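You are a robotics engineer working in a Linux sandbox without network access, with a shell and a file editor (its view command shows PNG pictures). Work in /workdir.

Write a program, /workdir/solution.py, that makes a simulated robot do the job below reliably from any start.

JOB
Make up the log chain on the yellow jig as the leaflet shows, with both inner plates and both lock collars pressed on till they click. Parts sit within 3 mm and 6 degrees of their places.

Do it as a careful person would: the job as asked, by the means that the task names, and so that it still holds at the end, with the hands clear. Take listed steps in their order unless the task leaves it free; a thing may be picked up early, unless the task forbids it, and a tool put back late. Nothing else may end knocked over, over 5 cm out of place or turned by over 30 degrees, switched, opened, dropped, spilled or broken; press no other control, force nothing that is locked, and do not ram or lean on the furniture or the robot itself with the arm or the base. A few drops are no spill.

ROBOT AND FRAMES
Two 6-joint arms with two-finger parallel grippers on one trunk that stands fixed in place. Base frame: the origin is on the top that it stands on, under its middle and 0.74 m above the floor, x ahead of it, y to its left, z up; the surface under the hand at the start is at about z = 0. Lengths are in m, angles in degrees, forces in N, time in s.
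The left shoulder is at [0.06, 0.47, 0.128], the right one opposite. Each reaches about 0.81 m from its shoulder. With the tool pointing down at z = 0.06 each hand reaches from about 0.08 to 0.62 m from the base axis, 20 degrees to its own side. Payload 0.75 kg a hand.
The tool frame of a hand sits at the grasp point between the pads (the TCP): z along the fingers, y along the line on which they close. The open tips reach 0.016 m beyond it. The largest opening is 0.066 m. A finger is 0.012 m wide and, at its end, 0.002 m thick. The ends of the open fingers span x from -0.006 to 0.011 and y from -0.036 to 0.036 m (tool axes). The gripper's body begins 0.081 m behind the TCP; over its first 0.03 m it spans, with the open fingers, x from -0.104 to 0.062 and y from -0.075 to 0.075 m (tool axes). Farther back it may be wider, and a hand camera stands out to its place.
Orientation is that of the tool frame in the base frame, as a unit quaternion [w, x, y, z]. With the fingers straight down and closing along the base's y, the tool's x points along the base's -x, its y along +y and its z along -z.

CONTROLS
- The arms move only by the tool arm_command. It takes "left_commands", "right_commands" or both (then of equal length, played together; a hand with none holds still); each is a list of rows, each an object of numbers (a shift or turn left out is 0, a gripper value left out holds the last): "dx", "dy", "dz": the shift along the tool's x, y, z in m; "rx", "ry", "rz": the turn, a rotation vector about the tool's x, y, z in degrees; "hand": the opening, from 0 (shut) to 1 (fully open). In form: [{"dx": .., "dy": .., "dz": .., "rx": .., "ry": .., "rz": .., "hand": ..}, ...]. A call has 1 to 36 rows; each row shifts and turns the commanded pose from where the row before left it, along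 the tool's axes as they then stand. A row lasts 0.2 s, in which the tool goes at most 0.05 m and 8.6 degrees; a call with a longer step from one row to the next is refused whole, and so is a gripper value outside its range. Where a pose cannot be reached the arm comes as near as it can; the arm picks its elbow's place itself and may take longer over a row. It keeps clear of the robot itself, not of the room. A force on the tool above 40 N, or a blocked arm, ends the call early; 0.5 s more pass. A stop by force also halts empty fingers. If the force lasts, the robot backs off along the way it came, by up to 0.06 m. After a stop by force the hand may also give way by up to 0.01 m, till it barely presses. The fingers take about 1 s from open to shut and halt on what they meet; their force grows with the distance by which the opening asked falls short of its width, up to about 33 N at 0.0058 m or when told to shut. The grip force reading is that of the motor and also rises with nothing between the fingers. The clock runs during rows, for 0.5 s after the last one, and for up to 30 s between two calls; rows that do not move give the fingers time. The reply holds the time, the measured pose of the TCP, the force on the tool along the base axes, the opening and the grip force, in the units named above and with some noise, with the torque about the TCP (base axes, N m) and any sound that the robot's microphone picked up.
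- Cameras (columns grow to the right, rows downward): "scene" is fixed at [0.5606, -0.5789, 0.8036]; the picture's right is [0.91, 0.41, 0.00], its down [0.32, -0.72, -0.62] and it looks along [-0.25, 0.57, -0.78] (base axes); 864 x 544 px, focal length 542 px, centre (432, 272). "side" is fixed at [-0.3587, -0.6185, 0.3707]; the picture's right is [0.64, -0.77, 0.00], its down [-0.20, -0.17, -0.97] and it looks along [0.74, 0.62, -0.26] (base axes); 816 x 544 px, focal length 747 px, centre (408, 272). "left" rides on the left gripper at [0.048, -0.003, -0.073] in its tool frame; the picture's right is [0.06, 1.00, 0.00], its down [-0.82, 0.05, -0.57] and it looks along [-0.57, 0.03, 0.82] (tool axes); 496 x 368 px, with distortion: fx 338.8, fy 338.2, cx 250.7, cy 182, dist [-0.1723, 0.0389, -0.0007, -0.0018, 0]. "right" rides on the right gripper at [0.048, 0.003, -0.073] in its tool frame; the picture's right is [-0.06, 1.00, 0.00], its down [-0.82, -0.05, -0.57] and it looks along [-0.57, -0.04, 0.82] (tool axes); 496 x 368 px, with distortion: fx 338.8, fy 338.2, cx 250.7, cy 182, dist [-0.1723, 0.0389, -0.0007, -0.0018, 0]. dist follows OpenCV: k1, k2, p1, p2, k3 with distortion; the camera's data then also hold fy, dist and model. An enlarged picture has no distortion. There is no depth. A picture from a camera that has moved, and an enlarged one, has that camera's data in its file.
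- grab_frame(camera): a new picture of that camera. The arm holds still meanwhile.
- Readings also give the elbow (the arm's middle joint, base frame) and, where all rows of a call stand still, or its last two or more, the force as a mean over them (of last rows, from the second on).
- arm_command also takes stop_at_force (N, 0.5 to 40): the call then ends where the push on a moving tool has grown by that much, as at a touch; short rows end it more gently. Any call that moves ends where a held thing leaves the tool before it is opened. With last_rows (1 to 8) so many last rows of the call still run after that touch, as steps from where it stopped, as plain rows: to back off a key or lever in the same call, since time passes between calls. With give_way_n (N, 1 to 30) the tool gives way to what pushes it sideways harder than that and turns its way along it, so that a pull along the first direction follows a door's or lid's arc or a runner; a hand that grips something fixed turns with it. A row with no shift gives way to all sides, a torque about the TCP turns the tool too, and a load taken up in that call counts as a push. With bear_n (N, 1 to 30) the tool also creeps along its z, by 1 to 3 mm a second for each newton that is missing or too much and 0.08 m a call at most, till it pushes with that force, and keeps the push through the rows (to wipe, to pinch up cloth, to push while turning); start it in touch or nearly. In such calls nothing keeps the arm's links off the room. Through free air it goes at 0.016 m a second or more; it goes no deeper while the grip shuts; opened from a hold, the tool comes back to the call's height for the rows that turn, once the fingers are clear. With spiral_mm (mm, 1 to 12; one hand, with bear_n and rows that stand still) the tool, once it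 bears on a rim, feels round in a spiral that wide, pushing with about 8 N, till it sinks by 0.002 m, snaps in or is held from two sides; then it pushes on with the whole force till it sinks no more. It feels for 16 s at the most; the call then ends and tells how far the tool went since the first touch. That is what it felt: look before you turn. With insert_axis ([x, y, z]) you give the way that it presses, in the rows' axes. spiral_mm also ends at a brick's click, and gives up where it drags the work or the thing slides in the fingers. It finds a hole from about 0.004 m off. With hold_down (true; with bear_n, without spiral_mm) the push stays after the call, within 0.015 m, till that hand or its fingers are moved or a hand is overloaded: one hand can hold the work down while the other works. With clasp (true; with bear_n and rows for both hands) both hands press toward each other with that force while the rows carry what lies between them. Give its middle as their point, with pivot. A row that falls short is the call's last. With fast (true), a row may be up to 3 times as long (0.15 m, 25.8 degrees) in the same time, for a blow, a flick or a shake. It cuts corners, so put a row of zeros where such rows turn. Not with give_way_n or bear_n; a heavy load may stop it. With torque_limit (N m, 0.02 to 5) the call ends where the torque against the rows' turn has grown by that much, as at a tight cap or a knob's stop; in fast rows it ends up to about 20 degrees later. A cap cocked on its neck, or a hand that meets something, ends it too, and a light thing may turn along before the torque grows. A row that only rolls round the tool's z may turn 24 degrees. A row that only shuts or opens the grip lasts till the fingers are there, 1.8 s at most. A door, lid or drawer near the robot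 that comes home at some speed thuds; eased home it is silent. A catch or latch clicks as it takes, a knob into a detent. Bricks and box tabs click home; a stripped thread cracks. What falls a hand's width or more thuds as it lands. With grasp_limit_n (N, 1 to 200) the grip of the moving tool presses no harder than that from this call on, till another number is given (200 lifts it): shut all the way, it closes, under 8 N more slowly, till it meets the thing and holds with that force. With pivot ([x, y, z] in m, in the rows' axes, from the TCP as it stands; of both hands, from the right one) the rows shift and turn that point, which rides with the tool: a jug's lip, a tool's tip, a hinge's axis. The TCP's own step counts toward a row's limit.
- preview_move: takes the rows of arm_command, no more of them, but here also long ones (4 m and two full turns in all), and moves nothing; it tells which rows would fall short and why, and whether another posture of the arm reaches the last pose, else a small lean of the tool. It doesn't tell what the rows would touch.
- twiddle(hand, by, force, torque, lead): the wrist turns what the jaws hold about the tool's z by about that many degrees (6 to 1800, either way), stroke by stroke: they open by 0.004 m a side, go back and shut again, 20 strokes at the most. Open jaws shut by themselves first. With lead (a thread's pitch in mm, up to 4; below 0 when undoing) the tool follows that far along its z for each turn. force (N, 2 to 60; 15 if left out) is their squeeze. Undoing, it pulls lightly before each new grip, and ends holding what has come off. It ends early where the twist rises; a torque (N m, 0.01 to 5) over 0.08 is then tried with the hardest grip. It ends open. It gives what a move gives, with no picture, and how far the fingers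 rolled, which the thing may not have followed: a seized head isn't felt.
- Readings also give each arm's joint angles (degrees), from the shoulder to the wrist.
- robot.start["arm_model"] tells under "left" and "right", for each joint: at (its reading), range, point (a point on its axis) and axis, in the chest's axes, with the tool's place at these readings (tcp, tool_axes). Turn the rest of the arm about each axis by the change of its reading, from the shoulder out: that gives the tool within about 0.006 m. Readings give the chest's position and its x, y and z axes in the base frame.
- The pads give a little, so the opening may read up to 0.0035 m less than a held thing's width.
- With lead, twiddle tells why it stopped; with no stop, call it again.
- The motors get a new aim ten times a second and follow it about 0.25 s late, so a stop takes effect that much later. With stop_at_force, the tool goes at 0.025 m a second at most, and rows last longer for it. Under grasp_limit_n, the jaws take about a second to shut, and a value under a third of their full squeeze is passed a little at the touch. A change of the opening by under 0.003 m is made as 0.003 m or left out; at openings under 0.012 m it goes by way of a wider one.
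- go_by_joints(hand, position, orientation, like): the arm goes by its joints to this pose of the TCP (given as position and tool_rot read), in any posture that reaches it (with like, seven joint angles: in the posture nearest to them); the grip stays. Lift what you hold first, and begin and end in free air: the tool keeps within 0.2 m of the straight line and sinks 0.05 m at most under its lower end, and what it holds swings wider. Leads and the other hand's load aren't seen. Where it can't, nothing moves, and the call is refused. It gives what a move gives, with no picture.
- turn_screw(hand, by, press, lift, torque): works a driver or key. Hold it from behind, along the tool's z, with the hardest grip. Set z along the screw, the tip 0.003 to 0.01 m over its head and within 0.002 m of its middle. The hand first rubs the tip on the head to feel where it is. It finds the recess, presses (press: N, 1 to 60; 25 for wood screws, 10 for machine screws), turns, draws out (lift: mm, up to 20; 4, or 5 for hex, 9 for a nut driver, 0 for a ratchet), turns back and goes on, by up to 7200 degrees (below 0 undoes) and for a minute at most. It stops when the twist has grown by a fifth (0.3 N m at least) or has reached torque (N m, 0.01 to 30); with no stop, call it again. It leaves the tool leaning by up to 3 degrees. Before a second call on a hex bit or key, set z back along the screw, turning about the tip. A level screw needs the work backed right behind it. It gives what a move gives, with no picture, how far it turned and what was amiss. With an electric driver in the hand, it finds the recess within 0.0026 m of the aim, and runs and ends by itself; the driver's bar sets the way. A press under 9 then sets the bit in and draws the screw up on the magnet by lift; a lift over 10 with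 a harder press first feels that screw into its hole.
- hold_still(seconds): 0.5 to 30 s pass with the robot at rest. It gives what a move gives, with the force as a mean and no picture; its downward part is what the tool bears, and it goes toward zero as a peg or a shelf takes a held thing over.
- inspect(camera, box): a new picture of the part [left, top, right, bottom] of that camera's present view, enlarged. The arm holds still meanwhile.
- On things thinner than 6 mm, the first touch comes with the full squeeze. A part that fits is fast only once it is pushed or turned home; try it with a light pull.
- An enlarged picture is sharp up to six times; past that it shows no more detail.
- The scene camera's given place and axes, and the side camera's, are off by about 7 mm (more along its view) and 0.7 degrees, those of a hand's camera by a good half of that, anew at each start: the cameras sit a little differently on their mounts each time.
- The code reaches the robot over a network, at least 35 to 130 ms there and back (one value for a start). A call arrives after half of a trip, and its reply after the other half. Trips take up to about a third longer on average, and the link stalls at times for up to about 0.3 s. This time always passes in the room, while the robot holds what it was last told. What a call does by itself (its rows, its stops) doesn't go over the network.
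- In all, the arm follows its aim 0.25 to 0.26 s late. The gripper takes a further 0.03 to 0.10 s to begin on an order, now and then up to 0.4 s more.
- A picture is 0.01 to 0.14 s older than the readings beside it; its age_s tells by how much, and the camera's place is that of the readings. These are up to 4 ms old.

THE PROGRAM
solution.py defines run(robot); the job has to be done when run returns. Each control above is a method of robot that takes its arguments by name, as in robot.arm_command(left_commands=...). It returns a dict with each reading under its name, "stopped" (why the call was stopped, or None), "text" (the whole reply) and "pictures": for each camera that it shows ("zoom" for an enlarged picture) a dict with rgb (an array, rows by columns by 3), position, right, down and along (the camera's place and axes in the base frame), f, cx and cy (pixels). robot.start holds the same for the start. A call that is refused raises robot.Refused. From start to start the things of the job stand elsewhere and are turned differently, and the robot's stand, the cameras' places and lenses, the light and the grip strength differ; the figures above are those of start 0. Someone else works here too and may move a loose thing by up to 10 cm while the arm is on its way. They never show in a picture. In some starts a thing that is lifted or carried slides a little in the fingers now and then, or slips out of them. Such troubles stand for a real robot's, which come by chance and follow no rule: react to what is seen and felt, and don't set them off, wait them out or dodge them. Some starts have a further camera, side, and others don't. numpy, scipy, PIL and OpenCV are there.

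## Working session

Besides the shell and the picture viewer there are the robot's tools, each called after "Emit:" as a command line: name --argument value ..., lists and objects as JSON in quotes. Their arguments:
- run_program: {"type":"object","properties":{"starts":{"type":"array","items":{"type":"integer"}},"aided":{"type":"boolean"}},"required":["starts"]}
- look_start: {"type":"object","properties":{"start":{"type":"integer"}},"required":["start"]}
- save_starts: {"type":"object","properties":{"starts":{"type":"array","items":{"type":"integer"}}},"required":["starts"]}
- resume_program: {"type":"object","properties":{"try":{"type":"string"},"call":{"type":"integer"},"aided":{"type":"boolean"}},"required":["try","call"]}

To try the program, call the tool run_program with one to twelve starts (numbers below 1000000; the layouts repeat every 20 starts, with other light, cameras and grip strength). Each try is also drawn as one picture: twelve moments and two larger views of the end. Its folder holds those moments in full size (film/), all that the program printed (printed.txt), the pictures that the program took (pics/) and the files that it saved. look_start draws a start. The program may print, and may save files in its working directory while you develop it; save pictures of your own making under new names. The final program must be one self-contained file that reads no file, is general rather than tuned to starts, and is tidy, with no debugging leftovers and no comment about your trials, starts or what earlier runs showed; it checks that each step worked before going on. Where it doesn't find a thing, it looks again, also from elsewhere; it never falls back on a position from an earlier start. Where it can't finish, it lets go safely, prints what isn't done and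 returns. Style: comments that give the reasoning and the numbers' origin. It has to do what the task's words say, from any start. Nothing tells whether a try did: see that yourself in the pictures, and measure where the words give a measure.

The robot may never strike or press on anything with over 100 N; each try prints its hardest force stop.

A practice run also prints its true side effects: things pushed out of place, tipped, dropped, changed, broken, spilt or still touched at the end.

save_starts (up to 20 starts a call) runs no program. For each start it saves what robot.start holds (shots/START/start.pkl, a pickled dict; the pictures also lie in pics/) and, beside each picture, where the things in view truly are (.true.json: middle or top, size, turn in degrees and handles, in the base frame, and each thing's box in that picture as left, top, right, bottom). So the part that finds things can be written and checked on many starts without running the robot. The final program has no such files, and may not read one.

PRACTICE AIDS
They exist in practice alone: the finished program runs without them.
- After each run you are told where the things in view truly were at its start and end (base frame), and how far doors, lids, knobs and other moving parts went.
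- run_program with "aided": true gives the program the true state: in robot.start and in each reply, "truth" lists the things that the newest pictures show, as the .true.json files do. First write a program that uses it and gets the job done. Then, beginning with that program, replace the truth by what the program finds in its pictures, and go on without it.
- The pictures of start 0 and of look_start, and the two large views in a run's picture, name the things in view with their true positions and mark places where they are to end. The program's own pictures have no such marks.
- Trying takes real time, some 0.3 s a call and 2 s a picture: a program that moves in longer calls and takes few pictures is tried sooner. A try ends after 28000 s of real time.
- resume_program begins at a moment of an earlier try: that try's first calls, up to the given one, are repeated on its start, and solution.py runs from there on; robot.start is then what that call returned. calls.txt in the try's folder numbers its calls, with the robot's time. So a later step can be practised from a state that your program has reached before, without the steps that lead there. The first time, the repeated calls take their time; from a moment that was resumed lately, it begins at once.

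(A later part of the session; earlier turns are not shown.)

```bash
cd /workdir && cat src/a_geom.py src/c_kin.py
```

```text
import itertools
import math

import cv2
import numpy as np
from scipy import ndimage
from scipy.optimize import least_squares
from scipy.spatial import ConvexHull

# Lengths are in mm and angles in radians throughout; the robot's metres and
# degrees are converted where they come in and go out. A pose is a 4x4 matrix.
DEG = math.pi / 180
X, Y, Z = np.eye(3)


def turn(vector):
    return cv2.Rodrigues(np.asarray(vector, float))[0]


def turn_of(matrix):
    """The rotation vector of a matrix (Rodrigues rounds tiny turns to zero)."""
    sine = np.array([matrix[2, 1] - matrix[1, 2], matrix[0, 2] - matrix[2, 0],
                     matrix[1, 0] - matrix[0, 1]]) / 2
    if np.linalg.norm(sine) < 1e-3 and np.trace(matrix[:3, :3]) > 0:
        return sine
    return cv2.Rodrigues(np.ascontiguousarray(matrix[:3, :3]))[0].ravel()


def pose(shift=(0, 0, 0), rotation=(0, 0, 0)):
    """A pose from a shift and a rotation (a matrix or a rotation vector)."""
    result = np.eye(4)
    rotation = np.asarray(rotation, float)
    result[:3, :3] = rotation if rotation.ndim == 2 else turn(rotation)
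    result[:3, 3] = shift
    return result


def inverse(t):
    return pose(-t[:3, :3].T @ t[:3, 3], t[:3, :3].T)


def carry(t, points):
    return np.asarray(points, float) @ t[:3, :3].T + t[:3, 3]


def six(t):
    """Shift and rotation vector of a pose, as one vector."""
    return np.r_[t[:3, 3], turn_of(t)]


def unit(v):
    return v / np.maximum(np.linalg.norm(v, axis=-1, keepdims=True), 1e-12)


def heading(v):
    return math.atan2(v[1], v[0])


def wrapped(angle, period=2 * math.pi):
    return (angle + period / 2) % period - period / 2


def nearest_rotation(matrix):
    u, _, v = np.linalg.svd(matrix)
    return u @ v


def quaternion_matrix(q):
    w, v = q[0], np.asarray(q[1:], float)
    return turn(unit(v) * 2 * math.atan2(np.linalg.norm(v), w))


class Linkage:
    """One arm as its motors read it: waist, shoulder, elbow, forearm roll,
    wrist pitch and wrist roll, the last three meeting in one point."""

    MOVING = [0, 1, 3, 4, 5, 6]          # the robot lists a seventh, fixed joint
    AXES = np.array([Z, Y, Y, Z, Y, Z])

    def __init__(self, start, side):
        model = start["arm_model"][side]
        chest = pose(np.array(start["chest position"]) * 1000,
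                     nearest_rotation(np.array(start["chest axes"]).T))
        points = carry(chest, np.array(model["point"])[self.MOVING] * 1000)
        axes = np.array(model["axis"])[self.MOVING] @ chest[:3, :3].T
        at = np.array(model["at"])[self.MOVING] * DEG
        tool = chest @ pose(np.array(model["tcp"]) * 1000,
                            nearest_rotation(np.array(model["tool_axes"]).T))
        self.shoulder, elbow, wrist = points[1], points[2], points[4]
        upper, fore = elbow - self.shoulder, wrist - elbow
        self.lengths = np.linalg.norm([upper, fore, tool[:3, 3] - wrist], axis=1)
        # Own angles: the heading of the arm's plane, then turns about the axes
        # above, all zero with the arm stretched straight up.
        across = np.cross(Z, unit((wrist - self.shoulder) * [1, 1, 0]))
        own = np.array([Z, across, across, unit(fore), axes[4] * np.sign(axes[4] @ across), tool[:3, 2]])
        self.signs = np.sign(np.sum(own * axes, axis=1))
        self.zeros = np.zeros(6)
        self.zeros = self.solve(tool, near=np.zeros(6)) - self.signs * at
        ends = self.zeros[:, None] + self.signs[:, None] * np.array(model["range"])[self.MOVING] * DEG
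        self.low, self.high = ends.min(axis=1), ends.max(axis=1)

    def angles(self, readings):
        return self.zeros + self.signs * np.array(readings)[self.MOVING] * DEG

    def chain(self, q):
        """The tool's pose, and a point on and the direction of each joint's axis."""
        rotation, point = np.eye(3), self.shoulder
        points, axes = np.empty((6, 3)), np.empty((6, 3))
        for i, length in enumerate((0, self.lengths[0], self.lengths[1], 0, 0, self.lengths[2])):
            points[i], axes[i] = point, rotation @ self.AXES[i]
            rotation = rotation @ turn(self.AXES[i] * q[i])
            point = point + rotation[:, 2] * length
        return pose(point, rotation), points, axes

    def tool(self, q):
        return self.chain(q)[0]

    def jacobian(self, q):
        tool, points, axes = self.chain(q)
        return np.vstack([np.cross(axes, tool[:3, 3] - points).T, axes.T])

    def solve(self, tool, near=None):
        """Joint angles (elbow up, wrist bent down) for a pose; None beyond reach."""
        a, b, c = self.lengths
        w = tool[:3, 3] - c * tool[:3, 2] - self.shoulder
        cosine = (w @ w - a * a - b * b) / (2 * a * b)
        if abs(cosine) > 1:
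            return None
        elbow = math.acos(cosine)
        shoulder = math.atan2(math.hypot(w[0], w[1]), w[2]) - math.atan2(b * math.sin(elbow), a + b * cosine)
        r = (turn(Z * heading(w)) @ turn(Y * (shoulder + elbow))).T @ tool[:3, :3]
        q = np.array([heading(w), shoulder, elbow, math.atan2(r[1, 2], r[0, 2]),
                      math.acos(np.clip(r[2, 2], -1, 1)), math.atan2(r[2, 1], -r[2, 0])])
        centre = self.zeros if near is None else near
        q[[0, 5]] = centre[[0, 5]] + wrapped(q[[0, 5]] - centre[[0, 5]])
        return q
```

```bash
cd /workdir && cat src/b_vision.py
```

```text
class Shape:
    """A rigid thing in its own frame: convex solids with upright round holes
    (to tell what hides what) and the edges that a picture shows of it."""

    def __init__(self):
        self.solids, self.tubes = [], []
        self.points, self.tangents = np.empty((0, 3)), np.empty((0, 3))
        self.corners = np.empty((0, 3))

    def solid(self, corners, holes=()):
        planes = np.unique(ConvexHull(corners).equations.round(4), axis=0)
        middle = corners.mean(axis=0)
        self.solids.append((planes, holes, middle, np.linalg.norm(corners - middle, axis=1).max()))
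        self.corners = np.vstack([self.corners, corners])
        return self

    def edge(self, line):
        """Sample a polyline about every mm; short ones more densely."""
        line = np.asarray(line, float)
        steps = np.diff(line, axis=0)
        run = np.r_[0, np.cumsum(np.linalg.norm(steps, axis=1))]
        count = max(round(run[-1]), min(48, round(3 * run[-1])))
        at = (np.arange(count) + 0.5) / count * run[-1]
        i = np.searchsorted(run, at) - 1
        self.points = np.vstack([self.points, line[i] + unit(steps[i]) * (at - run[i])[:, None]])
        self.tangents = np.vstack([self.tangents, unit(steps[i])])
        return self

    def loop(self, outline, z):
        return self.edge(raised(np.vstack([outline, outline[:1]]), z))

    def slab(self, outline, bottom, top, holes=()):
        self.solid(np.vstack([raised(outline, bottom), raised(outline, top)]), holes)
        for z in (bottom, top):
            self.loop(outline, z)
            for x, y, radius in holes:
                self.loop(circle(x, y, radius), z)
        return self

    def turned(self, x, radius, bottom, top, bevel, foot_bevel=0, bore=0, bore_bevel=0):
        """A pin or ring round the upright line through (x, 0)."""
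        rims = [(radius, bottom + foot_bevel), (radius, top - bevel), (radius - bevel, top)]
        self.solid(np.vstack([raised(circle(x, 0, r, 20), z) for r, z in rims]), [(x, 0, bore)] if bore else ())
        if bore:
            rims += [(bore + bore_bevel, top), (bore, top - bore_bevel), (bore, bottom + bore_bevel)]
        for r, z in rims:
            self.loop(circle(x, 0, r), z)
        self.tubes.append((x, radius, bottom + foot_bevel, top - bevel))
        return self

    def edges_from(self, eye):
        """Edge points and tangents, with the flanks of round pieces as seen from the eye."""
        points, tangents = [self.points], [self.tangents]
        for x, radius, bottom, top in self.tubes:
            away = eye[:2] - (x, 0)
            spread = math.acos(min(1, radius / max(np.linalg.norm(away), 1e-6)))
            heights = np.linspace(bottom, top, 26)[1:-1] if top - bottom > 5 else np.empty(0)
            for angle in (heading(away) - spread, heading(away) + spread):
                points.append(np.outer(heights, Z) + (x + radius * math.cos(angle), radius * math.sin(angle), 0))
                tangents.append(np.tile(Z, (len(heights), 1)))
        return np.vstack(points), np.vstack(tangents)

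    def hides(self, points, eye, margin=-0.08):
        """Which of the lines from the points to the eye pass through the shape.
        The solids are taken a hair smaller, so that none hides its own edges."""
        hidden = np.zeros(len(points), bool)
        rays = eye - points
        for planes, holes, middle, radius in self.solids:
            share = np.clip(np.sum((middle - points) * rays, axis=1) / np.sum(rays * rays, axis=1), 0, 1)
            near = np.flatnonzero(~hidden & (np.linalg.norm(points + share[:, None] * rays - middle, axis=1)
                                             < radius + max(margin, 0)))
            if not len(near):
                continue
            height = points[near] @ planes[:, :3].T + planes[:, 3] - margin
            slope = rays[near] @ planes[:, :3].T
            slope[np.abs(slope) < 1e-9] = 1e-9
            crossing = -height / slope
            enter = np.maximum(np.where(slope < 0, crossing, 0).max(axis=1), 0)
            leave = np.minimum(np.where(slope > 0, crossing, 1).min(axis=1), 1)
            hit = enter < leave
            for x, y, bore in holes:
                ends = [np.linalg.norm(points[near, :2] + t[:, None] * rays[near, :2] - (x, y), axis=1)
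                        for t in (enter, leave)]
                hit &= np.maximum(*ends) > bore - margin
            hidden[near[hit]] = True
        return hidden


def circle(x, y, radius, sides=48):
    angles = np.arange(sides) * 2 * math.pi / sides
    return np.c_[x + radius * np.cos(angles), y + radius * np.sin(angles)]


def rectangle(x0, x1, y0, y1):
    return np.array([[x0, y0], [x1, y0], [x1, y1], [x0, y1]], float)


def stadium(half_pitch, radius, sides=10):
    angles = np.linspace(-math.pi / 2, math.pi / 2, sides + 1)
    end = np.c_[half_pitch + radius * np.cos(angles), radius * np.sin(angles)]
    return np.vstack([end, -end])


def raised(outline, z):
    return np.c_[outline, np.full(len(outline), float(z))]


def sureness(shift, degrees):
    """The information matrix of a pose with these standard deviations."""
    return np.diag(1 / np.r_[np.ones(3) * shift, np.ones(3) * degrees * DEG] ** 2)


class Body:
    """A shape at a pose."""

    def __init__(self, shape, at):
        self.shape, self.pose = shape, at

    def hides(self, points, eye, **how):
        back = inverse(self.pose)
        return self.shape.hides(carry(back, points), carry(back, eye), **how)


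class View:
    """An undistorted picture and the pose of its camera (x right, y down, z along)."""

    def __init__(self, picture, at):
        self.rgb, self.pose = picture["rgb"], at
        # Pixel centres lie at half numbers in the camera's data, at whole ones in the array.
        self.f, self.centre = picture["f"], np.array([picture["cx"], picture["cy"]]) - 0.5
        self.size = np.array(self.rgb.shape[1::-1])
        smooth = cv2.GaussianBlur(self.rgb.astype(np.float32), (0, 0), 0.7)
        self.gx = cv2.Sobel(smooth, cv2.CV_32F, 1, 0, scale=1 / 8)
        self.gy = cv2.Sobel(smooth, cv2.CV_32F, 0, 1, scale=1 / 8)
        # Most of a picture is flat, so the median gradient measures its grain.
        self.grain = max(float(np.median(np.linalg.norm(self.gx[::3, ::3], axis=2))), 0.5)
        self.blinds = []                     # bodies that only hide: the fingers

    def project(self, points):
        local = carry(inverse(self.pose), points)
        return local[..., :2] / np.maximum(local[..., 2:], 1) * self.f + self.centre

    def rays(self, pixels):
        flat = (np.asarray(pixels, float) - self.centre) / self.f
        return np.concatenate([flat, np.ones_like(flat[..., :1])], axis=-1) @ self.pose[:3, :3].T

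    def on_level(self, pixels, z):
        rays = self.rays(pixels)
        return self.pose[:3, 3] + rays * ((z - self.pose[2, 3]) / rays[..., 2:])

    def holds(self, pixels, border=3):
        return np.all((pixels > border) & (pixels < self.size - 1 - border), axis=-1)

    def visible_edges(self, body, scene, spacing=5):
        """Points of the body's edges that the camera can see, about so many pixels
        apart: in the body's frame, in the picture, and their normals there."""
        eye = self.pose[:3, 3]
        own_eye = carry(inverse(body.pose), eye)
        points, tangents = body.shape.edges_from(own_eye)
        every = max(1, round(spacing * np.linalg.norm(own_eye) / self.f))
        points, tangents = points[::every], tangents[::every]
        world = carry(body.pose, points)
        pixels = self.project(world)
        seen = np.flatnonzero(self.holds(pixels))
        for other in [body] + [b for b in scene if b is not body]:
            seen = seen[~other.hides(world[seen], eye)]
        for blind in self.blinds:
            seen = seen[~blind.hides(world[seen], eye, margin=0.6)]
        along = unit(self.project(carry(body.pose, points[seen] + 0.1 * tangents[seen])) - pixels[seen])
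        return points[seen], pixels[seen], along[:, ::-1] * (1, -1)

    def contrast(self, pixels, normals, reach):
        """How steeply the colour changes across an edge, in units of the grain,
        at each half pixel along its normal."""
        offsets = np.arange(-2 * reach, 2 * reach + 1) / 2
        along = normals[:, ::-1] * (-1, 1)
        line = pixels[:, None] + offsets[:, None] * normals[:, None]
        gx = gy = 0
        for shift in (-2, 0, 2):
            where = (line + shift * along[:, None]).astype(np.float32)
            gx = gx + cv2.remap(self.gx, where, None, cv2.INTER_CUBIC) / 3
            gy = gy + cv2.remap(self.gy, where, None, cv2.INTER_CUBIC) / 3
        across, lengthwise = (np.linalg.norm(gx * d[:, None, :1] + gy * d[:, None, 1:], axis=2)
                              for d in (normals, along))
        return offsets, across / self.grain, lengthwise / self.grain

    def edge_candidates(self, pixels, normals, reach):
        """For each point the four likeliest edges along its normal: offset and weight."""
        offsets, across, lengthwise = self.contrast(pixels, normals, reach)
        before, peak, after = across[:, :-2], across[:, 1:-1], across[:, 2:]
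        found = (peak > before) & (peak >= after)
        where = offsets[1:-1] + 0.25 * (after - before) / np.maximum(2 * peak - before - after, 1e-6) * found
        # An edge counts half at 2.5 grains, and less if it runs across the model's.
        strength = np.maximum(peak - 1.5 * lengthwise[:, 1:-1], 0) * found
        weight = strength ** 3 / (strength ** 3 + 2.5 ** 3)
        best = np.argsort(-weight * np.exp(-(where / reach) ** 2), axis=1)[:, :4]
        return np.take_along_axis(where, best, 1), np.take_along_axis(weight, best, 1)

    def support(self, body, scene):
        """The share of the body's visible edge points that lie on an edge, and their number."""
        _, pixels, normals = self.visible_edges(body, scene)
        if not len(pixels):
            return 0.0, 0
        where, weight = self.edge_candidates(pixels, normals, 3)
        return float(np.max(weight * np.exp(-0.5 * (where / 0.9) ** 2), axis=1).mean()), len(pixels)

    def fit(self, scene, free, reaches=(8, 3), used=None):
        """Move what is free until the edges of the bodies in `used` (default: the
        scene) lie on the picture's. `free` maps a body, or this view for its camera,
        to the information matrix of its present pose. Returns the information
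        that the picture alone gave, six rows for each of `free` in turn."""
        start = {thing: thing.pose.copy() for thing in free}
        columns = {thing: slice(6 * i, 6 * i + 6) for i, thing in enumerate(free)}
        prior = np.zeros((6 * len(free),) * 2)
        for thing, information in free.items():
            prior[columns[thing], columns[thing]] = information
        gained = np.zeros_like(prior)
        for reach in reaches:
            slopes, wheres, weights = [], [], []
            for body in scene if used is None else used:
                if body not in free and self not in free:
                    continue
                points, pixels, normals = self.visible_edges(body, scene)
                if not len(points):
                    continue
                to_camera = inverse(self.pose) @ body.pose
                local = carry(to_camera, points)
                pull = np.c_[normals, -np.sum(normals * local[:, :2], axis=1) / local[:, 2]] * self.f / local[:, 2:]
                slope = np.zeros((len(points), len(prior)))
                if self in free:
                    slope[:, columns[self]] = -np.c_[pull, np.cross(local, pull)]
                if body in free:
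                    own = pull @ to_camera[:3, :3]
                    slope[:, columns[body]] = np.c_[own, np.cross(points, own)]
                where, weight = self.edge_candidates(pixels, normals, reach)
                slopes.append(slope), wheres.append(where), weights.append(weight)
            if not slopes:
                break
            slope, where, weight = np.vstack(slopes), np.vstack(wheres), np.vstack(weights)
            drift = np.concatenate([six(inverse(start[thing]) @ thing.pose) for thing in free])
            step = np.zeros(len(prior))
            # Each point is shared out among its candidates, ever more narrowly.
            for width in np.geomspace(reach / 2, max(0.6, reach / 8), 12):
                share = weight * np.exp(-0.5 * ((where - (slope @ step)[:, None]) / width) ** 2)
                share /= share.sum(axis=1, keepdims=True) + 0.25
                # Neighbouring points err together, so each counts as good to twice the width.
                share /= (2 * width) ** 2
                gained = slope.T @ (slope * share.sum(axis=1)[:, None])
                step = np.linalg.solve(gained + prior, slope.T @ np.sum(share * where, axis=1) - prior @ drift)
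            for thing in free:
                thing.pose = thing.pose @ pose(step[columns[thing]][:3], step[columns[thing]][3:])
        return gained
```

```bash
cd /workdir && cat dev/exp2.py dev/tools.py dev/dims.py dev/plot.py; cat solution.py | tail -80
```

```text
import pickle,time
np.set_printoptions(precision=2,suppress=True,linewidth=200)
DOWN=np.diag([-1.,1,-1])
class Log:
    def __init__(s,robot):
        s.r=robot; s.log=[]; s.s=robot.start; s.start=robot.start; s.add('start',{},robot.start); s.Refused=robot.Refused
    def add(s,name,k,r):
        q=dict(r); q['pictures']={c:dict(p,rgb=cv2.imencode('.png',p['rgb'])[1]) for c,p in r.get('pictures',{}).items()}
        s.log.append((name,k,q))
    def __getattr__(s,name):
        def f(**k):
            r=getattr(s.r,name)(**k)
            s.add(name,k,r)
            if 'left_position' in r: s.s=r
            return r
        return f
    def save(s): pickle.dump(s.log,open('log.pkl','wb'))
def run(robot):
    L=Log(robot)
    try: main(L)
    finally: L.save()
def read(s,h): return pose(np.array(s[h+'_position'])*1000,quaternion_matrix(s[h+'_tool_rot']))
class Arm:
    def __init__(s,L,h):
        s.L=L;s.h=h;s.K=Linkage(L.start,h);s.cmd=read(L.start,h);s.q=s.K.solve(s.cmd)
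    def rows(s,qs,hand=None):
        rows=[]
        for q in qs:
            T=s.K.tool(q);d=six(inverse(s.cmd)@T);s.cmd=T;s.q=q
            r=dict(zip(('dx','dy','dz','rx','ry','rz'),map(float,np.r_[d[:3]/1000,d[3:]/DEG])))
            if hand is not None: r['hand']=hand
            rows.append(r)
        return rows
    def send(s,qs,hand=None,**k):
        for i in range(0,len(qs),36):
            r=s.L.arm_command(**{s.h+'_commands':s.rows(qs[i:i+36],hand)},**k)
            if r['stopped']: print('STOP',r['stopped']); break
        return r
    def path(s,q1):
        n=1
        while True:
            qs=[s.q+(q1-s.q)*i/n for i in range(n+1)];T=[s.K.tool(q) for q in qs]
            d=np.array([six(inverse(a)@b) for a,b in zip(T,T[1:])])
            if np.linalg.norm(d[:,:3],axis=1).max()<48 and np.linalg.norm(d[:,3:],axis=1).max()<8.3*DEG: return qs[1:]
            n+=1
    def go(s,T,hand=None,still=2):
        q=s.K.solve(T); return s.send(s.path(q)+[q]*still,hand)
import pickle,glob,os,sys
np.set_printoptions(precision=2,suppress=True,linewidth=200)
def load(run):
    log=pickle.load(open(run+'/log.pkl','rb'))
    for n,k,r in log:
        for p in r.get('pictures',{}).values():
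            if 'rgb' in p and p['rgb'].ndim!=3: p['rgb']=cv2.imdecode(p['rgb'],1)
    return log
def given(p): return pose(np.array(p['position'])*1000,nearest_rotation(np.c_[p['right'],p['down'],p['along']]))
def overlay(v,scene,s=1,spacing=4,text=''):
    im=cv2.resize(v.rgb,None,fx=s,fy=s,interpolation=cv2.INTER_CUBIC).copy()
    for b in list(scene):
        _,px,nn=v.visible_edges(b,scene,spacing)
        if not len(px): continue
        wh,w=v.edge_candidates(px,nn,3); g=np.max(w*np.exp(-.5*(wh/.9)**2),axis=1)
        for p,x in zip((px+.5)*s-.5,g): cv2.circle(im,(int(p[0]*16),int(p[1]*16)),int(10+3*s),(0,255,0) if x>.4 else (255,0,0),-1,16,4)
    cv2.putText(im,text,(3,14),0,.45,(255,255,0),1,16)
    return im
def sheet(ims,out,cols=4,scale=1):
    ims=[cv2.resize(i,None,fx=scale,fy=scale,interpolation=cv2.INTER_AREA) if scale!=1 else i for i in ims]
    h=max(i.shape[0] for i in ims);w=max(i.shape[1] for i in ims);rows=-(-len(ims)//cols)
    M=np.zeros((h*rows,w*cols,3),np.uint8)
    for k,i in enumerate(ims): M[h*(k//cols):h*(k//cols)+i.shape[0],w*(k%cols):w*(k%cols)+i.shape[1]]=i
    cv2.imwrite(out,M[...,::-1])
def rectify(v,z,x0,x1,y0,y1,res):
    xs=np.arange(x1,x0,-res);ys=np.arange(y1,y0,-res)
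    P=np.stack(np.broadcast_arrays(xs[:,None],ys[None],z),-1)
    return cv2.remap(v.rgb,v.project(P).astype(np.float32),None,cv2.INTER_CUBIC)
# joint fit of dimensions and poses
class Stable(Shape):
    counts=None; pos=0
    def edge(self,line):
        line=np.asarray(line,float);steps=np.diff(line,axis=0);L=np.linalg.norm(steps,axis=1);run=np.r_[0,np.cumsum(L)]
        if Stable.pos>=len(Stable.counts):
            count=max(round(run[-1]),min(48,round(3*run[-1])));at=(np.arange(count)+.5)/count*run[-1];i=np.searchsorted(run,at)-1
            Stable.counts.append((i,(at-run[i])/L[i]))
        i,fr=Stable.counts[Stable.pos];Stable.pos+=1
        self.points=np.vstack([self.points,line[i]+steps[i]*fr[:,None]]);self.tangents=np.vstack([self.tangents,unit(steps[i])]);return self
def build(make,D,cache,*a):
    Stable.counts=cache;Stable.pos=0;return make(D,*a)
def fit_dims(make,D,items,fixed=(),iters=4,reach=4,sd=1.0,prior=None,width=1.0):
    """items: list of (view, body, others, args). body pose is free; returns D"""
    keys=[k for k in D if k not in fixed];D0=dict(D)
    for it in range(iters):
        H=np.eye(len(keys))/sd**2;g=np.array([(D0[k]-D[k])/sd**2 for k in keys]);shp={}
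        for v,b,others,args in items:
            if args not in shp:
                c=[];shp[args]=[build(make,D,c,*args)]+[build(make,{**D,k:D[k]+.01},c,*args) for k in keys]
            S=shp[args];b.shape=S[0]
            pr=sureness(5,3) if prior is None else prior
            v.fit([b]+others,{b:pr},(reach,3),used=[b])
            eye=carry(inverse(b.pose),v.pose[:3,3]);allp=[s.edges_from(eye)[0] for s in S]
            pts,px,nn=v.visible_edges(b,[b]+others,3)
            if len(pts)<20: continue
            idx=np.argmin(((pts[:,None]-allp[0][None])**2).sum(2),1)
            Jd=np.stack([np.sum((v.project(carry(b.pose,a[idx]))-px)*nn,1)/.01 for a in allp[1:]],1)
            Jp=np.stack([np.sum((v.project(carry(b.pose@pose(e[:3],e[3:]),pts))-px)*nn,1)/e.sum() for e in np.diag([.01]*3+[1e-4]*3)],1)
            wh,w=v.edge_candidates(px,nn,reach);sh=w*np.exp(-.5*(wh/width)**2);sh/=sh.sum(1,keepdims=True)+.25
            W=sh.sum(1);r=(sh*wh).sum(1)
            A=Jp.T@(Jp*W[:,None])+pr;B=Jp.T@(Jd*W[:,None]);Ai=np.linalg.inv(A)
            H+=Jd.T@(Jd*W[:,None])-B.T@Ai@B;g+=Jd.T@r-B.T@Ai@(Jp.T@r)
        st=np.linalg.solve(H,g)*1.3
        for k,s in zip(keys,st): D[k]+=s
    sdv=np.sqrt(np.diag(np.linalg.inv(H)))
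    print(' '.join(f'{k}={D[k]:.2f}({s:.2f})' for k,s in zip(keys,sdv)),'last step',np.abs(st).max().round(3))
    return D
def fingers_d(D,gap):
    s=Stable();H=35
    for sg in (1,-1):
        y=(gap if gap else D['g0'])/2+D['c']
        tip=np.array([[D['b'],y,16],[D['a'],y,16],[D['a'],y+D['t'],16],[D['b'],y+D['t'],16]])*[1,sg,1]
        back=np.array([[D['xb'],y+D['yi'],16-H],[D['xa'],y+D['yi2'],16-H],[D['xa2'],y+D['yo2'],16-H],[D['xb2'],y+D['yo'],16-H]])*[1,sg,1]
        s.solid(np.vstack([tip,tip+(back-tip)*2]))
        s.edge(np.vstack([tip,tip[:1]]))
        for a,b in zip(tip,back): s.edge([a,b])
    return s
def jig_d(D):
    s=Stable();h=D['h']
    s.slab(rectangle(-D['L'],D['L'],-D['W'],D['W']),0,h)
    for sg in (1,-1):
        s.slab(rectangle(sg*D['p0'],sg*D['p1'],-D['pw'],D['pw']),h,h+D['ph'])
        s.slab(rectangle(-D['rl'],D['rl'],sg*D['r0'],sg*D['r1']),h,h+D['rh'])
        s.turned(sg*D['px'],D['pr'],h+D['ph'],h+D['pt'],D['pb']);s.loop(circle(sg*D['px'],0,D['pr']-D['pb']),h+D['pt'])
        for sy in (1,-1): s.loop(circle(sg*D['sx'],sy*D['sy'],D['sr']),h+D['sh'])
    return s
def seek(v,b,scene,R,scales=(1,),rolls=(0,)):
    """coarse image-shift search by oriented edges; moves the body"""
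    k=2 if R>30 else 1
    maps=[]
    for a in np.arange(8)*np.pi/8:
        ac=np.linalg.norm(v.gx*np.cos(a)+v.gy*np.sin(a),axis=2)/v.grain;le=np.linalg.norm(-v.gx*np.sin(a)+v.gy*np.cos(a),axis=2)/v.grain
        s=np.maximum(ac-le,0);m=(s**2/(s**2+16)).astype(np.float32)
        m=cv2.GaussianBlur(cv2.dilate(m,np.ones((3,3))),(0,0),1.5*k);maps.append(np.pad(m,R+2,constant_values=.1))
    maps=np.array(maps);best=(-1,None);T0=b.pose.copy();C=v.pose
    for sc in scales:
      for ro in rolls:
        loc=inverse(C)@T0;loc[:3,3]*=sc;loc[:3,:3]=turn(unit(loc[:3,3])*ro)@loc[:3,:3];b.pose=C@loc
        _,px,nn=v.visible_edges(b,scene,6)
        if len(px)<10: continue
        o=np.round(np.arctan2(nn[:,1],nn[:,0])/(np.pi/8)).astype(int)%8;P=np.round(px).astype(int)+2
        acc=sum(maps[i,y:y+2*R+1:k,x:x+2*R+1:k] for i,(x,y) in zip(o,P))/len(P)
        y,x=np.unravel_index(acc.argmax(),acc.shape)
        if acc.max()>best[0]:
            c=v.project(b.pose[:3,3]);r0=unit(v.rays(c));r1=unit(v.rays(c+[x*k-R,y*k-R]))
            Q=turn(np.cross(r0,r1));e=C[:3,3];best=(acc.max(),pose(e-Q@e,Q)@b.pose)
    b.pose=T0 if best[1] is None else best[1]
    return best[0]
def read(s,h): return pose(np.array(s[h+'_position'])*1000,quaternion_matrix(s[h+'_tool_rot']))
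FD=dict(g0=-2,a=-1.0,b=9.1,c=0,t=1.57,xb=15.7,xb2=16,xa=-13.8,xa2=-14.3,yi=3.8,yi2=3.5,yo=17.3,yo2=17)
def undist(p):
    p=dict(p);K=np.array([[p['f'],0,p['cx']-.5],[0,p['fy'],p['cy']-.5],[0,0,1]]);K2=K.copy();K2[1,1]=p['f']
    p['rgb']=cv2.undistort(p['rgb'],K,p['dist'],None,K2);return p
def mount(st,h):
    p=undist(st['pictures'][h]);M=inverse(read(st,h))@given(p);v=View(p,M);b=Body(build(fingers_d,FD,[],66),np.eye(4))
    seek(v,b,[b],40,(.9,.93,.96,.98,1,1.02,1.04,1.07,1.1));b.pose[:3,:3]=np.eye(3);seek(v,b,[b],20);v.fit([b],{b:sureness(4,1)},(8,4,3))
    return M,inverse(b.pose)@M
JD=dict(h=12,L=135,W=36,p0=50.5,p1=121,pw=19,ph=4,rl=42,r0=17,r1=22,rh=3,px=99,pr=5.5,pt=28,pb=2,sx=126,sy=27,sr=3.8,sh=.5)
def yellow(rgb):
    f=cv2.GaussianBlur(rgb,(0,0),1.5).astype(np.float32)+8
    return np.clip(((f[...,0]+f[...,1])/2/f[...,2]-1.6)/.35,-1,1)
def seek_yellow(v,b,R=160):
    Ym=yellow(v.rgb);yy,xx=np.mgrid[0:v.size[1]:4,0:v.size[0]:4];px=np.c_[xx.ravel(),yy.ravel()]
    hid=v.blinds[0].hides(v.pose[:3,3]+v.rays(px)*300,v.pose[:3,3],margin=1).reshape(xx.shape)
    Y4=Ym[::4,::4]*~hid;Y4[v.rgb[::4,::4].max(2)<70]=0;r=R//4;Y4=np.pad(Y4,r*2).astype(np.float32);best=(-1e9,);C=v.pose.copy()
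    for sc in (.92,.96,1,1.04,1.08):
      for ro in np.arange(-8,9,2)*DEG:
        c=b.pose[:3,3];d=c-C[:3,3];Q=turn(unit(d)*ro);v.pose=pose(c-d*sc,Q@C[:3,:3])
        poly=cv2.convexHull((v.project(carry(b.pose,b.shape.corners[:8]))/4+r).astype(np.float32))
        Tm=np.zeros((Y4.shape[0]-2*r,Y4.shape[1]-2*r),np.float32);cv2.fillConvexPoly(Tm,(poly*16).astype(np.int32),1,8,4)
        acc=cv2.matchTemplate(Y4,Tm,cv2.TM_CCORR);y,x=np.unravel_index(acc.argmax(),acc.shape)
        if acc.max()>best[0]:
            c2=v.project(c);r0=unit(v.rays(c2));r1=unit(v.rays(c2+[(x-r)*4,(y-r)*4]));P=v.pose.copy();P[:3,:3]=turn(np.cross(r1,r0))@P[:3,:3];best=(acc.max(),P)
    v.pose=best[1]
import numpy as np,cv2
COL=[(200,0,0),(0,140,0),(0,0,220),(200,120,0),(150,0,150),(0,150,150),(80,80,80)]
def panel(series,title='',w=560,h=300,lines=True,xl=None,yl=None):
    im=np.full((h,w,3),255,np.uint8)
    X=np.concatenate([np.asarray(s[0],float) for s in series]);Y=np.concatenate([np.asarray(s[1],float) for s in series])
    x0,x1=xl or (np.nanmin(X),np.nanmax(X));y0,y1=yl or (np.nanmin(Y),np.nanmax(Y))
    x1+=1e-9;y1+=1e-9
    f=lambda x,y:(int(55+(x-x0)/(x1-x0)*(w-65)),int(h-22-(y-y0)/(y1-y0)*(h-44)))
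    for t in np.linspace(0,1,5):
        y=y0+t*(y1-y0);x=x0+t*(x1-x0)
        cv2.line(im,f(x0,y),f(x1,y),(225,)*3);cv2.line(im,f(x,y0),f(x,y1),(225,)*3)
        cv2.putText(im,f'{y:.4g}',(1,f(x0,y)[1]+4),0,.38,(0,0,0),1,16);cv2.putText(im,f'{x:.4g}',(f(x,y0)[0]-18,h-6),0,.38,(0,0,0),1,16)
    for k,(xs,ys) in enumerate(series):
        P=[f(x,y) for x,y in zip(xs,ys) if np.isfinite(x+y)]
        for p in P: cv2.circle(im,p,2,COL[k%7],-1,16)
        if lines:
            for a,b in zip(P,P[1:]): cv2.line(im,a,b,COL[k%7],1,16)
    cv2.putText(im,title,(60,14),0,.45,(0,0,0),1,16)
    return im
def save(panels,out,cols=3):
    while len(panels)%cols: panels.append(np.full_like(panels[0],255))
    cv2.imwrite(out,np.vstack([np.hstack(panels[i:i+cols]) for i in range(0,len(panels),cols)])[...,::-1])
                      math.acos(np.clip(r[2, 2], -1, 1)), math.atan2(r[2, 1], -r[2, 0])])
        centre = self.zeros if near is None else near
        q[[0, 5]] = centre[[0, 5]] + wrapped(q[[0, 5]] - centre[[0, 5]])
        return q


import pickle,time
np.set_printoptions(precision=2,suppress=True,linewidth=200)
DOWN=np.diag([-1.,1,-1])
class Log:
    def __init__(s,robot):
        s.r=robot; s.log=[]; s.s=robot.start; s.start=robot.start; s.add('start',{},robot.start); s.Refused=robot.Refused
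    def add(s,name,k,r):
        q=dict(r); q['pictures']={c:dict(p,rgb=cv2.imencode('.png',p['rgb'])[1]) for c,p in r.get('pictures',{}).items()}
        s.log.append((name,k,q))
    def __getattr__(s,name):
        def f(**k):
            r=getattr(s.r,name)(**k)
            s.add(name,k,r)
            if 'left_position' in r: s.s=r
            return r
        return f
    def save(s): pickle.dump(s.log,open('log.pkl','wb'))
def run(robot):
    L=Log(robot)
    try: main(L)
    finally: L.save()
def read(s,h): return pose(np.array(s[h+'_position'])*1000,quaternion_matrix(s[h+'_tool_rot']))
class Arm:
    def __init__(s,L,h):
        s.L=L;s.h=h;s.K=Linkage(L.start,h);s.cmd=read(L.start,h);s.q=s.K.solve(s.cmd)
    def rows(s,qs,hand=None):
        rows=[]
        for q in qs:
            T=s.K.tool(q);d=six(inverse(s.cmd)@T);s.cmd=T;s.q=q
            r=dict(zip(('dx','dy','dz','rx','ry','rz'),map(float,np.r_[d[:3]/1000,d[3:]/DEG])))
            if hand is not None: r['hand']=hand
            rows.append(r)
        return rows
    def send(s,qs,hand=None,**k):
        for i in range(0,len(qs),36):
            r=s.L.arm_command(**{s.h+'_commands':s.rows(qs[i:i+36],hand)},**k)
            if r['stopped']: print('STOP',r['stopped']); break
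        return r
    def path(s,q1):
        n=1
        while True:
            qs=[s.q+(q1-s.q)*i/n for i in range(n+1)];T=[s.K.tool(q) for q in qs]
            d=np.array([six(inverse(a)@b) for a,b in zip(T,T[1:])])
            if np.linalg.norm(d[:,:3],axis=1).max()<48 and np.linalg.norm(d[:,3:],axis=1).max()<8.3*DEG: return qs[1:]
            n+=1
    def go(s,T,hand=None,still=2):
        q=s.K.solve(T); return s.send(s.path(q)+[q]*still,hand)
def main(L):
    arbor=[t for t in L.start['truth'] if t['name']=='sanding arbor'][0]['centre']
    jig=np.array([arbor[0]*1000+50,arbor[1]*1000+430,12])
    A={h:Arm(L,h) for h in ('left','right')}
    park={'left':pose([250,420,250],DOWN),'right':pose([250,-420,250],DOWN)}
    for h in A: A[h].go(park[h])
    rng=np.random.default_rng(int(jig[0]+jig[1]))
    for h,a in A.items():
        sg=1 if h=='left' else -1
        p=L.start['pictures'][h];M=inverse(read(L.start,h))@pose(p['position']*1000,np.c_[p['right'],p['down'],p['along']])
        n=0
        while n<36:
            P=np.array([rng.uniform(130,jig[0]+90),sg*rng.uniform(-60,330),rng.uniform(110,300)])
            R=turn(Z*rng.uniform(-3.2,3.2))@turn(Y*rng.uniform(-35,35)*DEG)@turn(X*rng.uniform(-15,15)*DEG)@DOWN
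            T=pose(P,R);q=a.K.solve(T)
            if q is None or np.any(q<a.K.low+.15) or np.any(q>a.K.high-.1) or q[2]<.45 or q[4]<.7: continue
            C=T@M
            c=carry(inverse(C),jig+np.array([[x,y,0] for x in (-33,33) for y in (-130,130)]))
            uv=c[:,:2]/c[:,2:]*338+[250,182]
            if c[:,2].min()<100 or uv.min()<10 or uv[:,0].max()>486 or uv[:,1].max()>150: continue
            pts=np.array([carry(a.K.tool(x),[[0,0,16],[-104,75,-81],[-104,-75,-81],[62,75,-81],[62,-75,-81]]) for x in a.path(q)]).reshape(-1,3)
            if pts[:,2].min()<85 or np.any((pts[:,2]<290)&(pts[:,0]>jig[0]+165+pts[:,2]*.45)) or np.any(np.hypot(pts[:,0],pts[:,1])<110): continue
            n+=1
            r=a.go(T,still=4)
            lo=uv.min(0)-35;hi=uv.max(0)+35
            L.inspect(camera=h,box=[int(max(lo[0],0)),int(max(lo[1],0)),int(min(hi[0],496)),int(min(hi[1],368))])
        a.go(park[h])
```

View /workdir/start0/pics/000_scene.png

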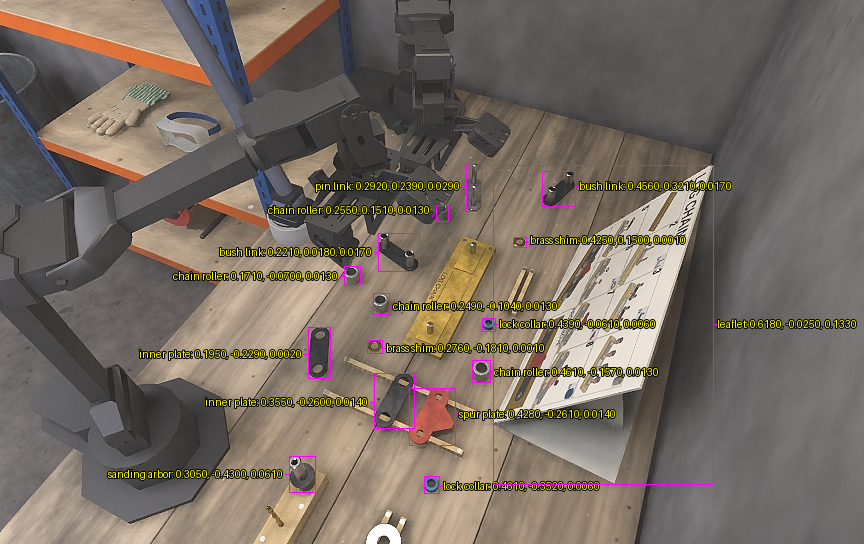

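```bash
cd /workdir && cat tmp/j.py tmp/j2.py; ls runs/004_start8/pics | head -80; cat runs/005_start1/calls.txt | head -30
```

```text
for f in ('src/a_geom.py','src/b_vision.py','src/c_kin.py','dev/tools.py','dev/dims.py'): exec(open(f).read())
JS=build(jig_d,JD,[]);FS=build(fingers_d,FD,[],66);out=[];ims=[]
for run,jp in (('005_start8',(355,40)),('005_start1',(355,90)),('005_start7',(255,40))):
    log=load('runs/'+run);st=log[0][2];MM={h:mount(st,h) for h in ('left','right')}
    for i,(n,k,r) in enumerate(log):
        if n!='inspect': continue
        h=k['camera'];p=r['pictures']['zoom'];M0,M=MM[h];v=View(p,given(p)@inverse(M0)@M)
        fb=Body(FS,v.pose@inverse(M));v.blinds=[fb];C0=v.pose.copy()
        b=Body(JS,pose([*jp,0],Z*-90*DEG));seek_yellow(v,b)
        T=C0@inverse(v.pose)@b.pose;v.pose=C0;b.pose=T
        v.fit([b],{b:sureness(20,5)},(16,10,6,3));su=v.support(b,[b])
        out.append(dict(run=run,h=h,i=i,C0=C0,T=b.pose.copy(),su=su,M=M,M0=M0,q=log[i-1][2][h+'_joint angles'],qprev=log[i-3][2].get(h+'_joint angles') if i>3 else None))
        ims.append(overlay(v,[b],text=f'{i} {su[0]:.2f}'))
pickle.dump(out,open('tmp/jig0.pkl','wb'))
print(np.array([o['su'][0] for o in out]))
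sheet(ims[::11][:20],'tmp/a.png',4)
for f in ('src/a_geom.py','src/b_vision.py','src/c_kin.py','dev/tools.py','dev/dims.py'): exec(open(f).read())
out=pickle.load(open('tmp/jig0.pkl','rb'));FS=build(fingers_d,FD,[],66);logs={};items=[];D=dict(JD);D['pt']=29.5
for o in out:
    if o['run'] not in logs: logs[o['run']]=load('runs/'+o['run'])
    p=logs[o['run']][o['i']][2]['pictures']['zoom'];v=View(p,o['C0'].copy());v.blinds=[Body(FS,v.pose@inverse(o['M']))]
    b=Body(build(jig_d,D,[]),o['T']);o['vb']=(v,b)
    if o['su'][0]>.7 and o['su'][1]>400: items.append((v,b,[],()))
print(len(items))
D=fit_dims(jig_d,D,items[::3],fixed=('px',),iters=4,reach=5,width=2)
D=fit_dims(jig_d,D,items[::2],fixed=('px',),iters=6,reach=4,width=.9)
S=build(jig_d,D,[])
for o in out:
    v,b=o.pop('vb');b.shape=S;o['info']=v.fit([b],{b:sureness(20,5)},(8,4,3));o['T']=b.pose;o['su']=v.support(b,[b])
print(np.median([o['su'][0] for o in out]))
pickle.dump((D,out),open('tmp/jig1.pkl','wb'))
000_left.json
000_left.png
000_right.json
000_right.png
000_scene.json
000_scene.png
000_side.json
000_side.png
003_zoom.json
003_zoom.png
004_zoom.json
004_zoom.png
005_zoom.json
005_zoom.png
006_zoom.json
006_zoom.png
007_zoom.json
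007_zoom.png
008_zoom.json
008_zoom.png
009_zoom.json
009_zoom.png
011_zoom.json
011_zoom.png
012_zoom.json
012_zoom.png
014_left.json
014_left.png
015_zoom.json
015_zoom.png
018_left.json
018_left.png
019_zoom.json
019_zoom.png
021_left.json
021_left.png
022_zoom.json
022_zoom.png
024_left.json
024_left.png
025_zoom.json
025_zoom.png
028_left.json
028_left.png
029_zoom.json
029_zoom.png
031_left.json
031_left.png
032_zoom.json
032_zoom.png
035_left.json
035_left.png
036_zoom.json
036_zoom.png
038_left.json
038_left.png
039_zoom.json
039_zoom.png
042_left.json
042_left.png
043_zoom.json
043_zoom.png
045_left.json
045_left.png
046_zoom.json
046_zoom.png
048_left.json
048_left.png
049_zoom.json
049_zoom.png
052_left.json
052_left.png
053_zoom.json
053_zoom.png
056_right.json
056_right.png
057_zoom.json
057_zoom.png
060_right.json
060_right.png
1 1.9 s arm_command
2 4.8 s arm_command
3 6.8 s arm_command
4 6.9 s inspect
5 12.1 s arm_command
6 12.1 s inspect
7 17.3 s arm_command
8 17.4 s inspect
9 23.0 s arm_command
10 23.1 s inspect
11 25.3 s arm_command
12 25.3 s inspect
13 28.2 s arm_command
14 28.2 s inspect
15 33.7 s arm_command
16 33.8 s inspect
17 35.9 s arm_command
18 35.9 s inspect
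19 41.8 s arm_command
20 41.9 s inspect
21 44.1 s arm_command
22 44.1 s inspect
23 45.9 s arm_command
24 46.0 s inspect
25 51.0 s arm_command
26 51.1 s inspect
27 52.8 s arm_command
28 52.9 s inspect
29 54.5 s arm_command
30 54.5 s inspect
```

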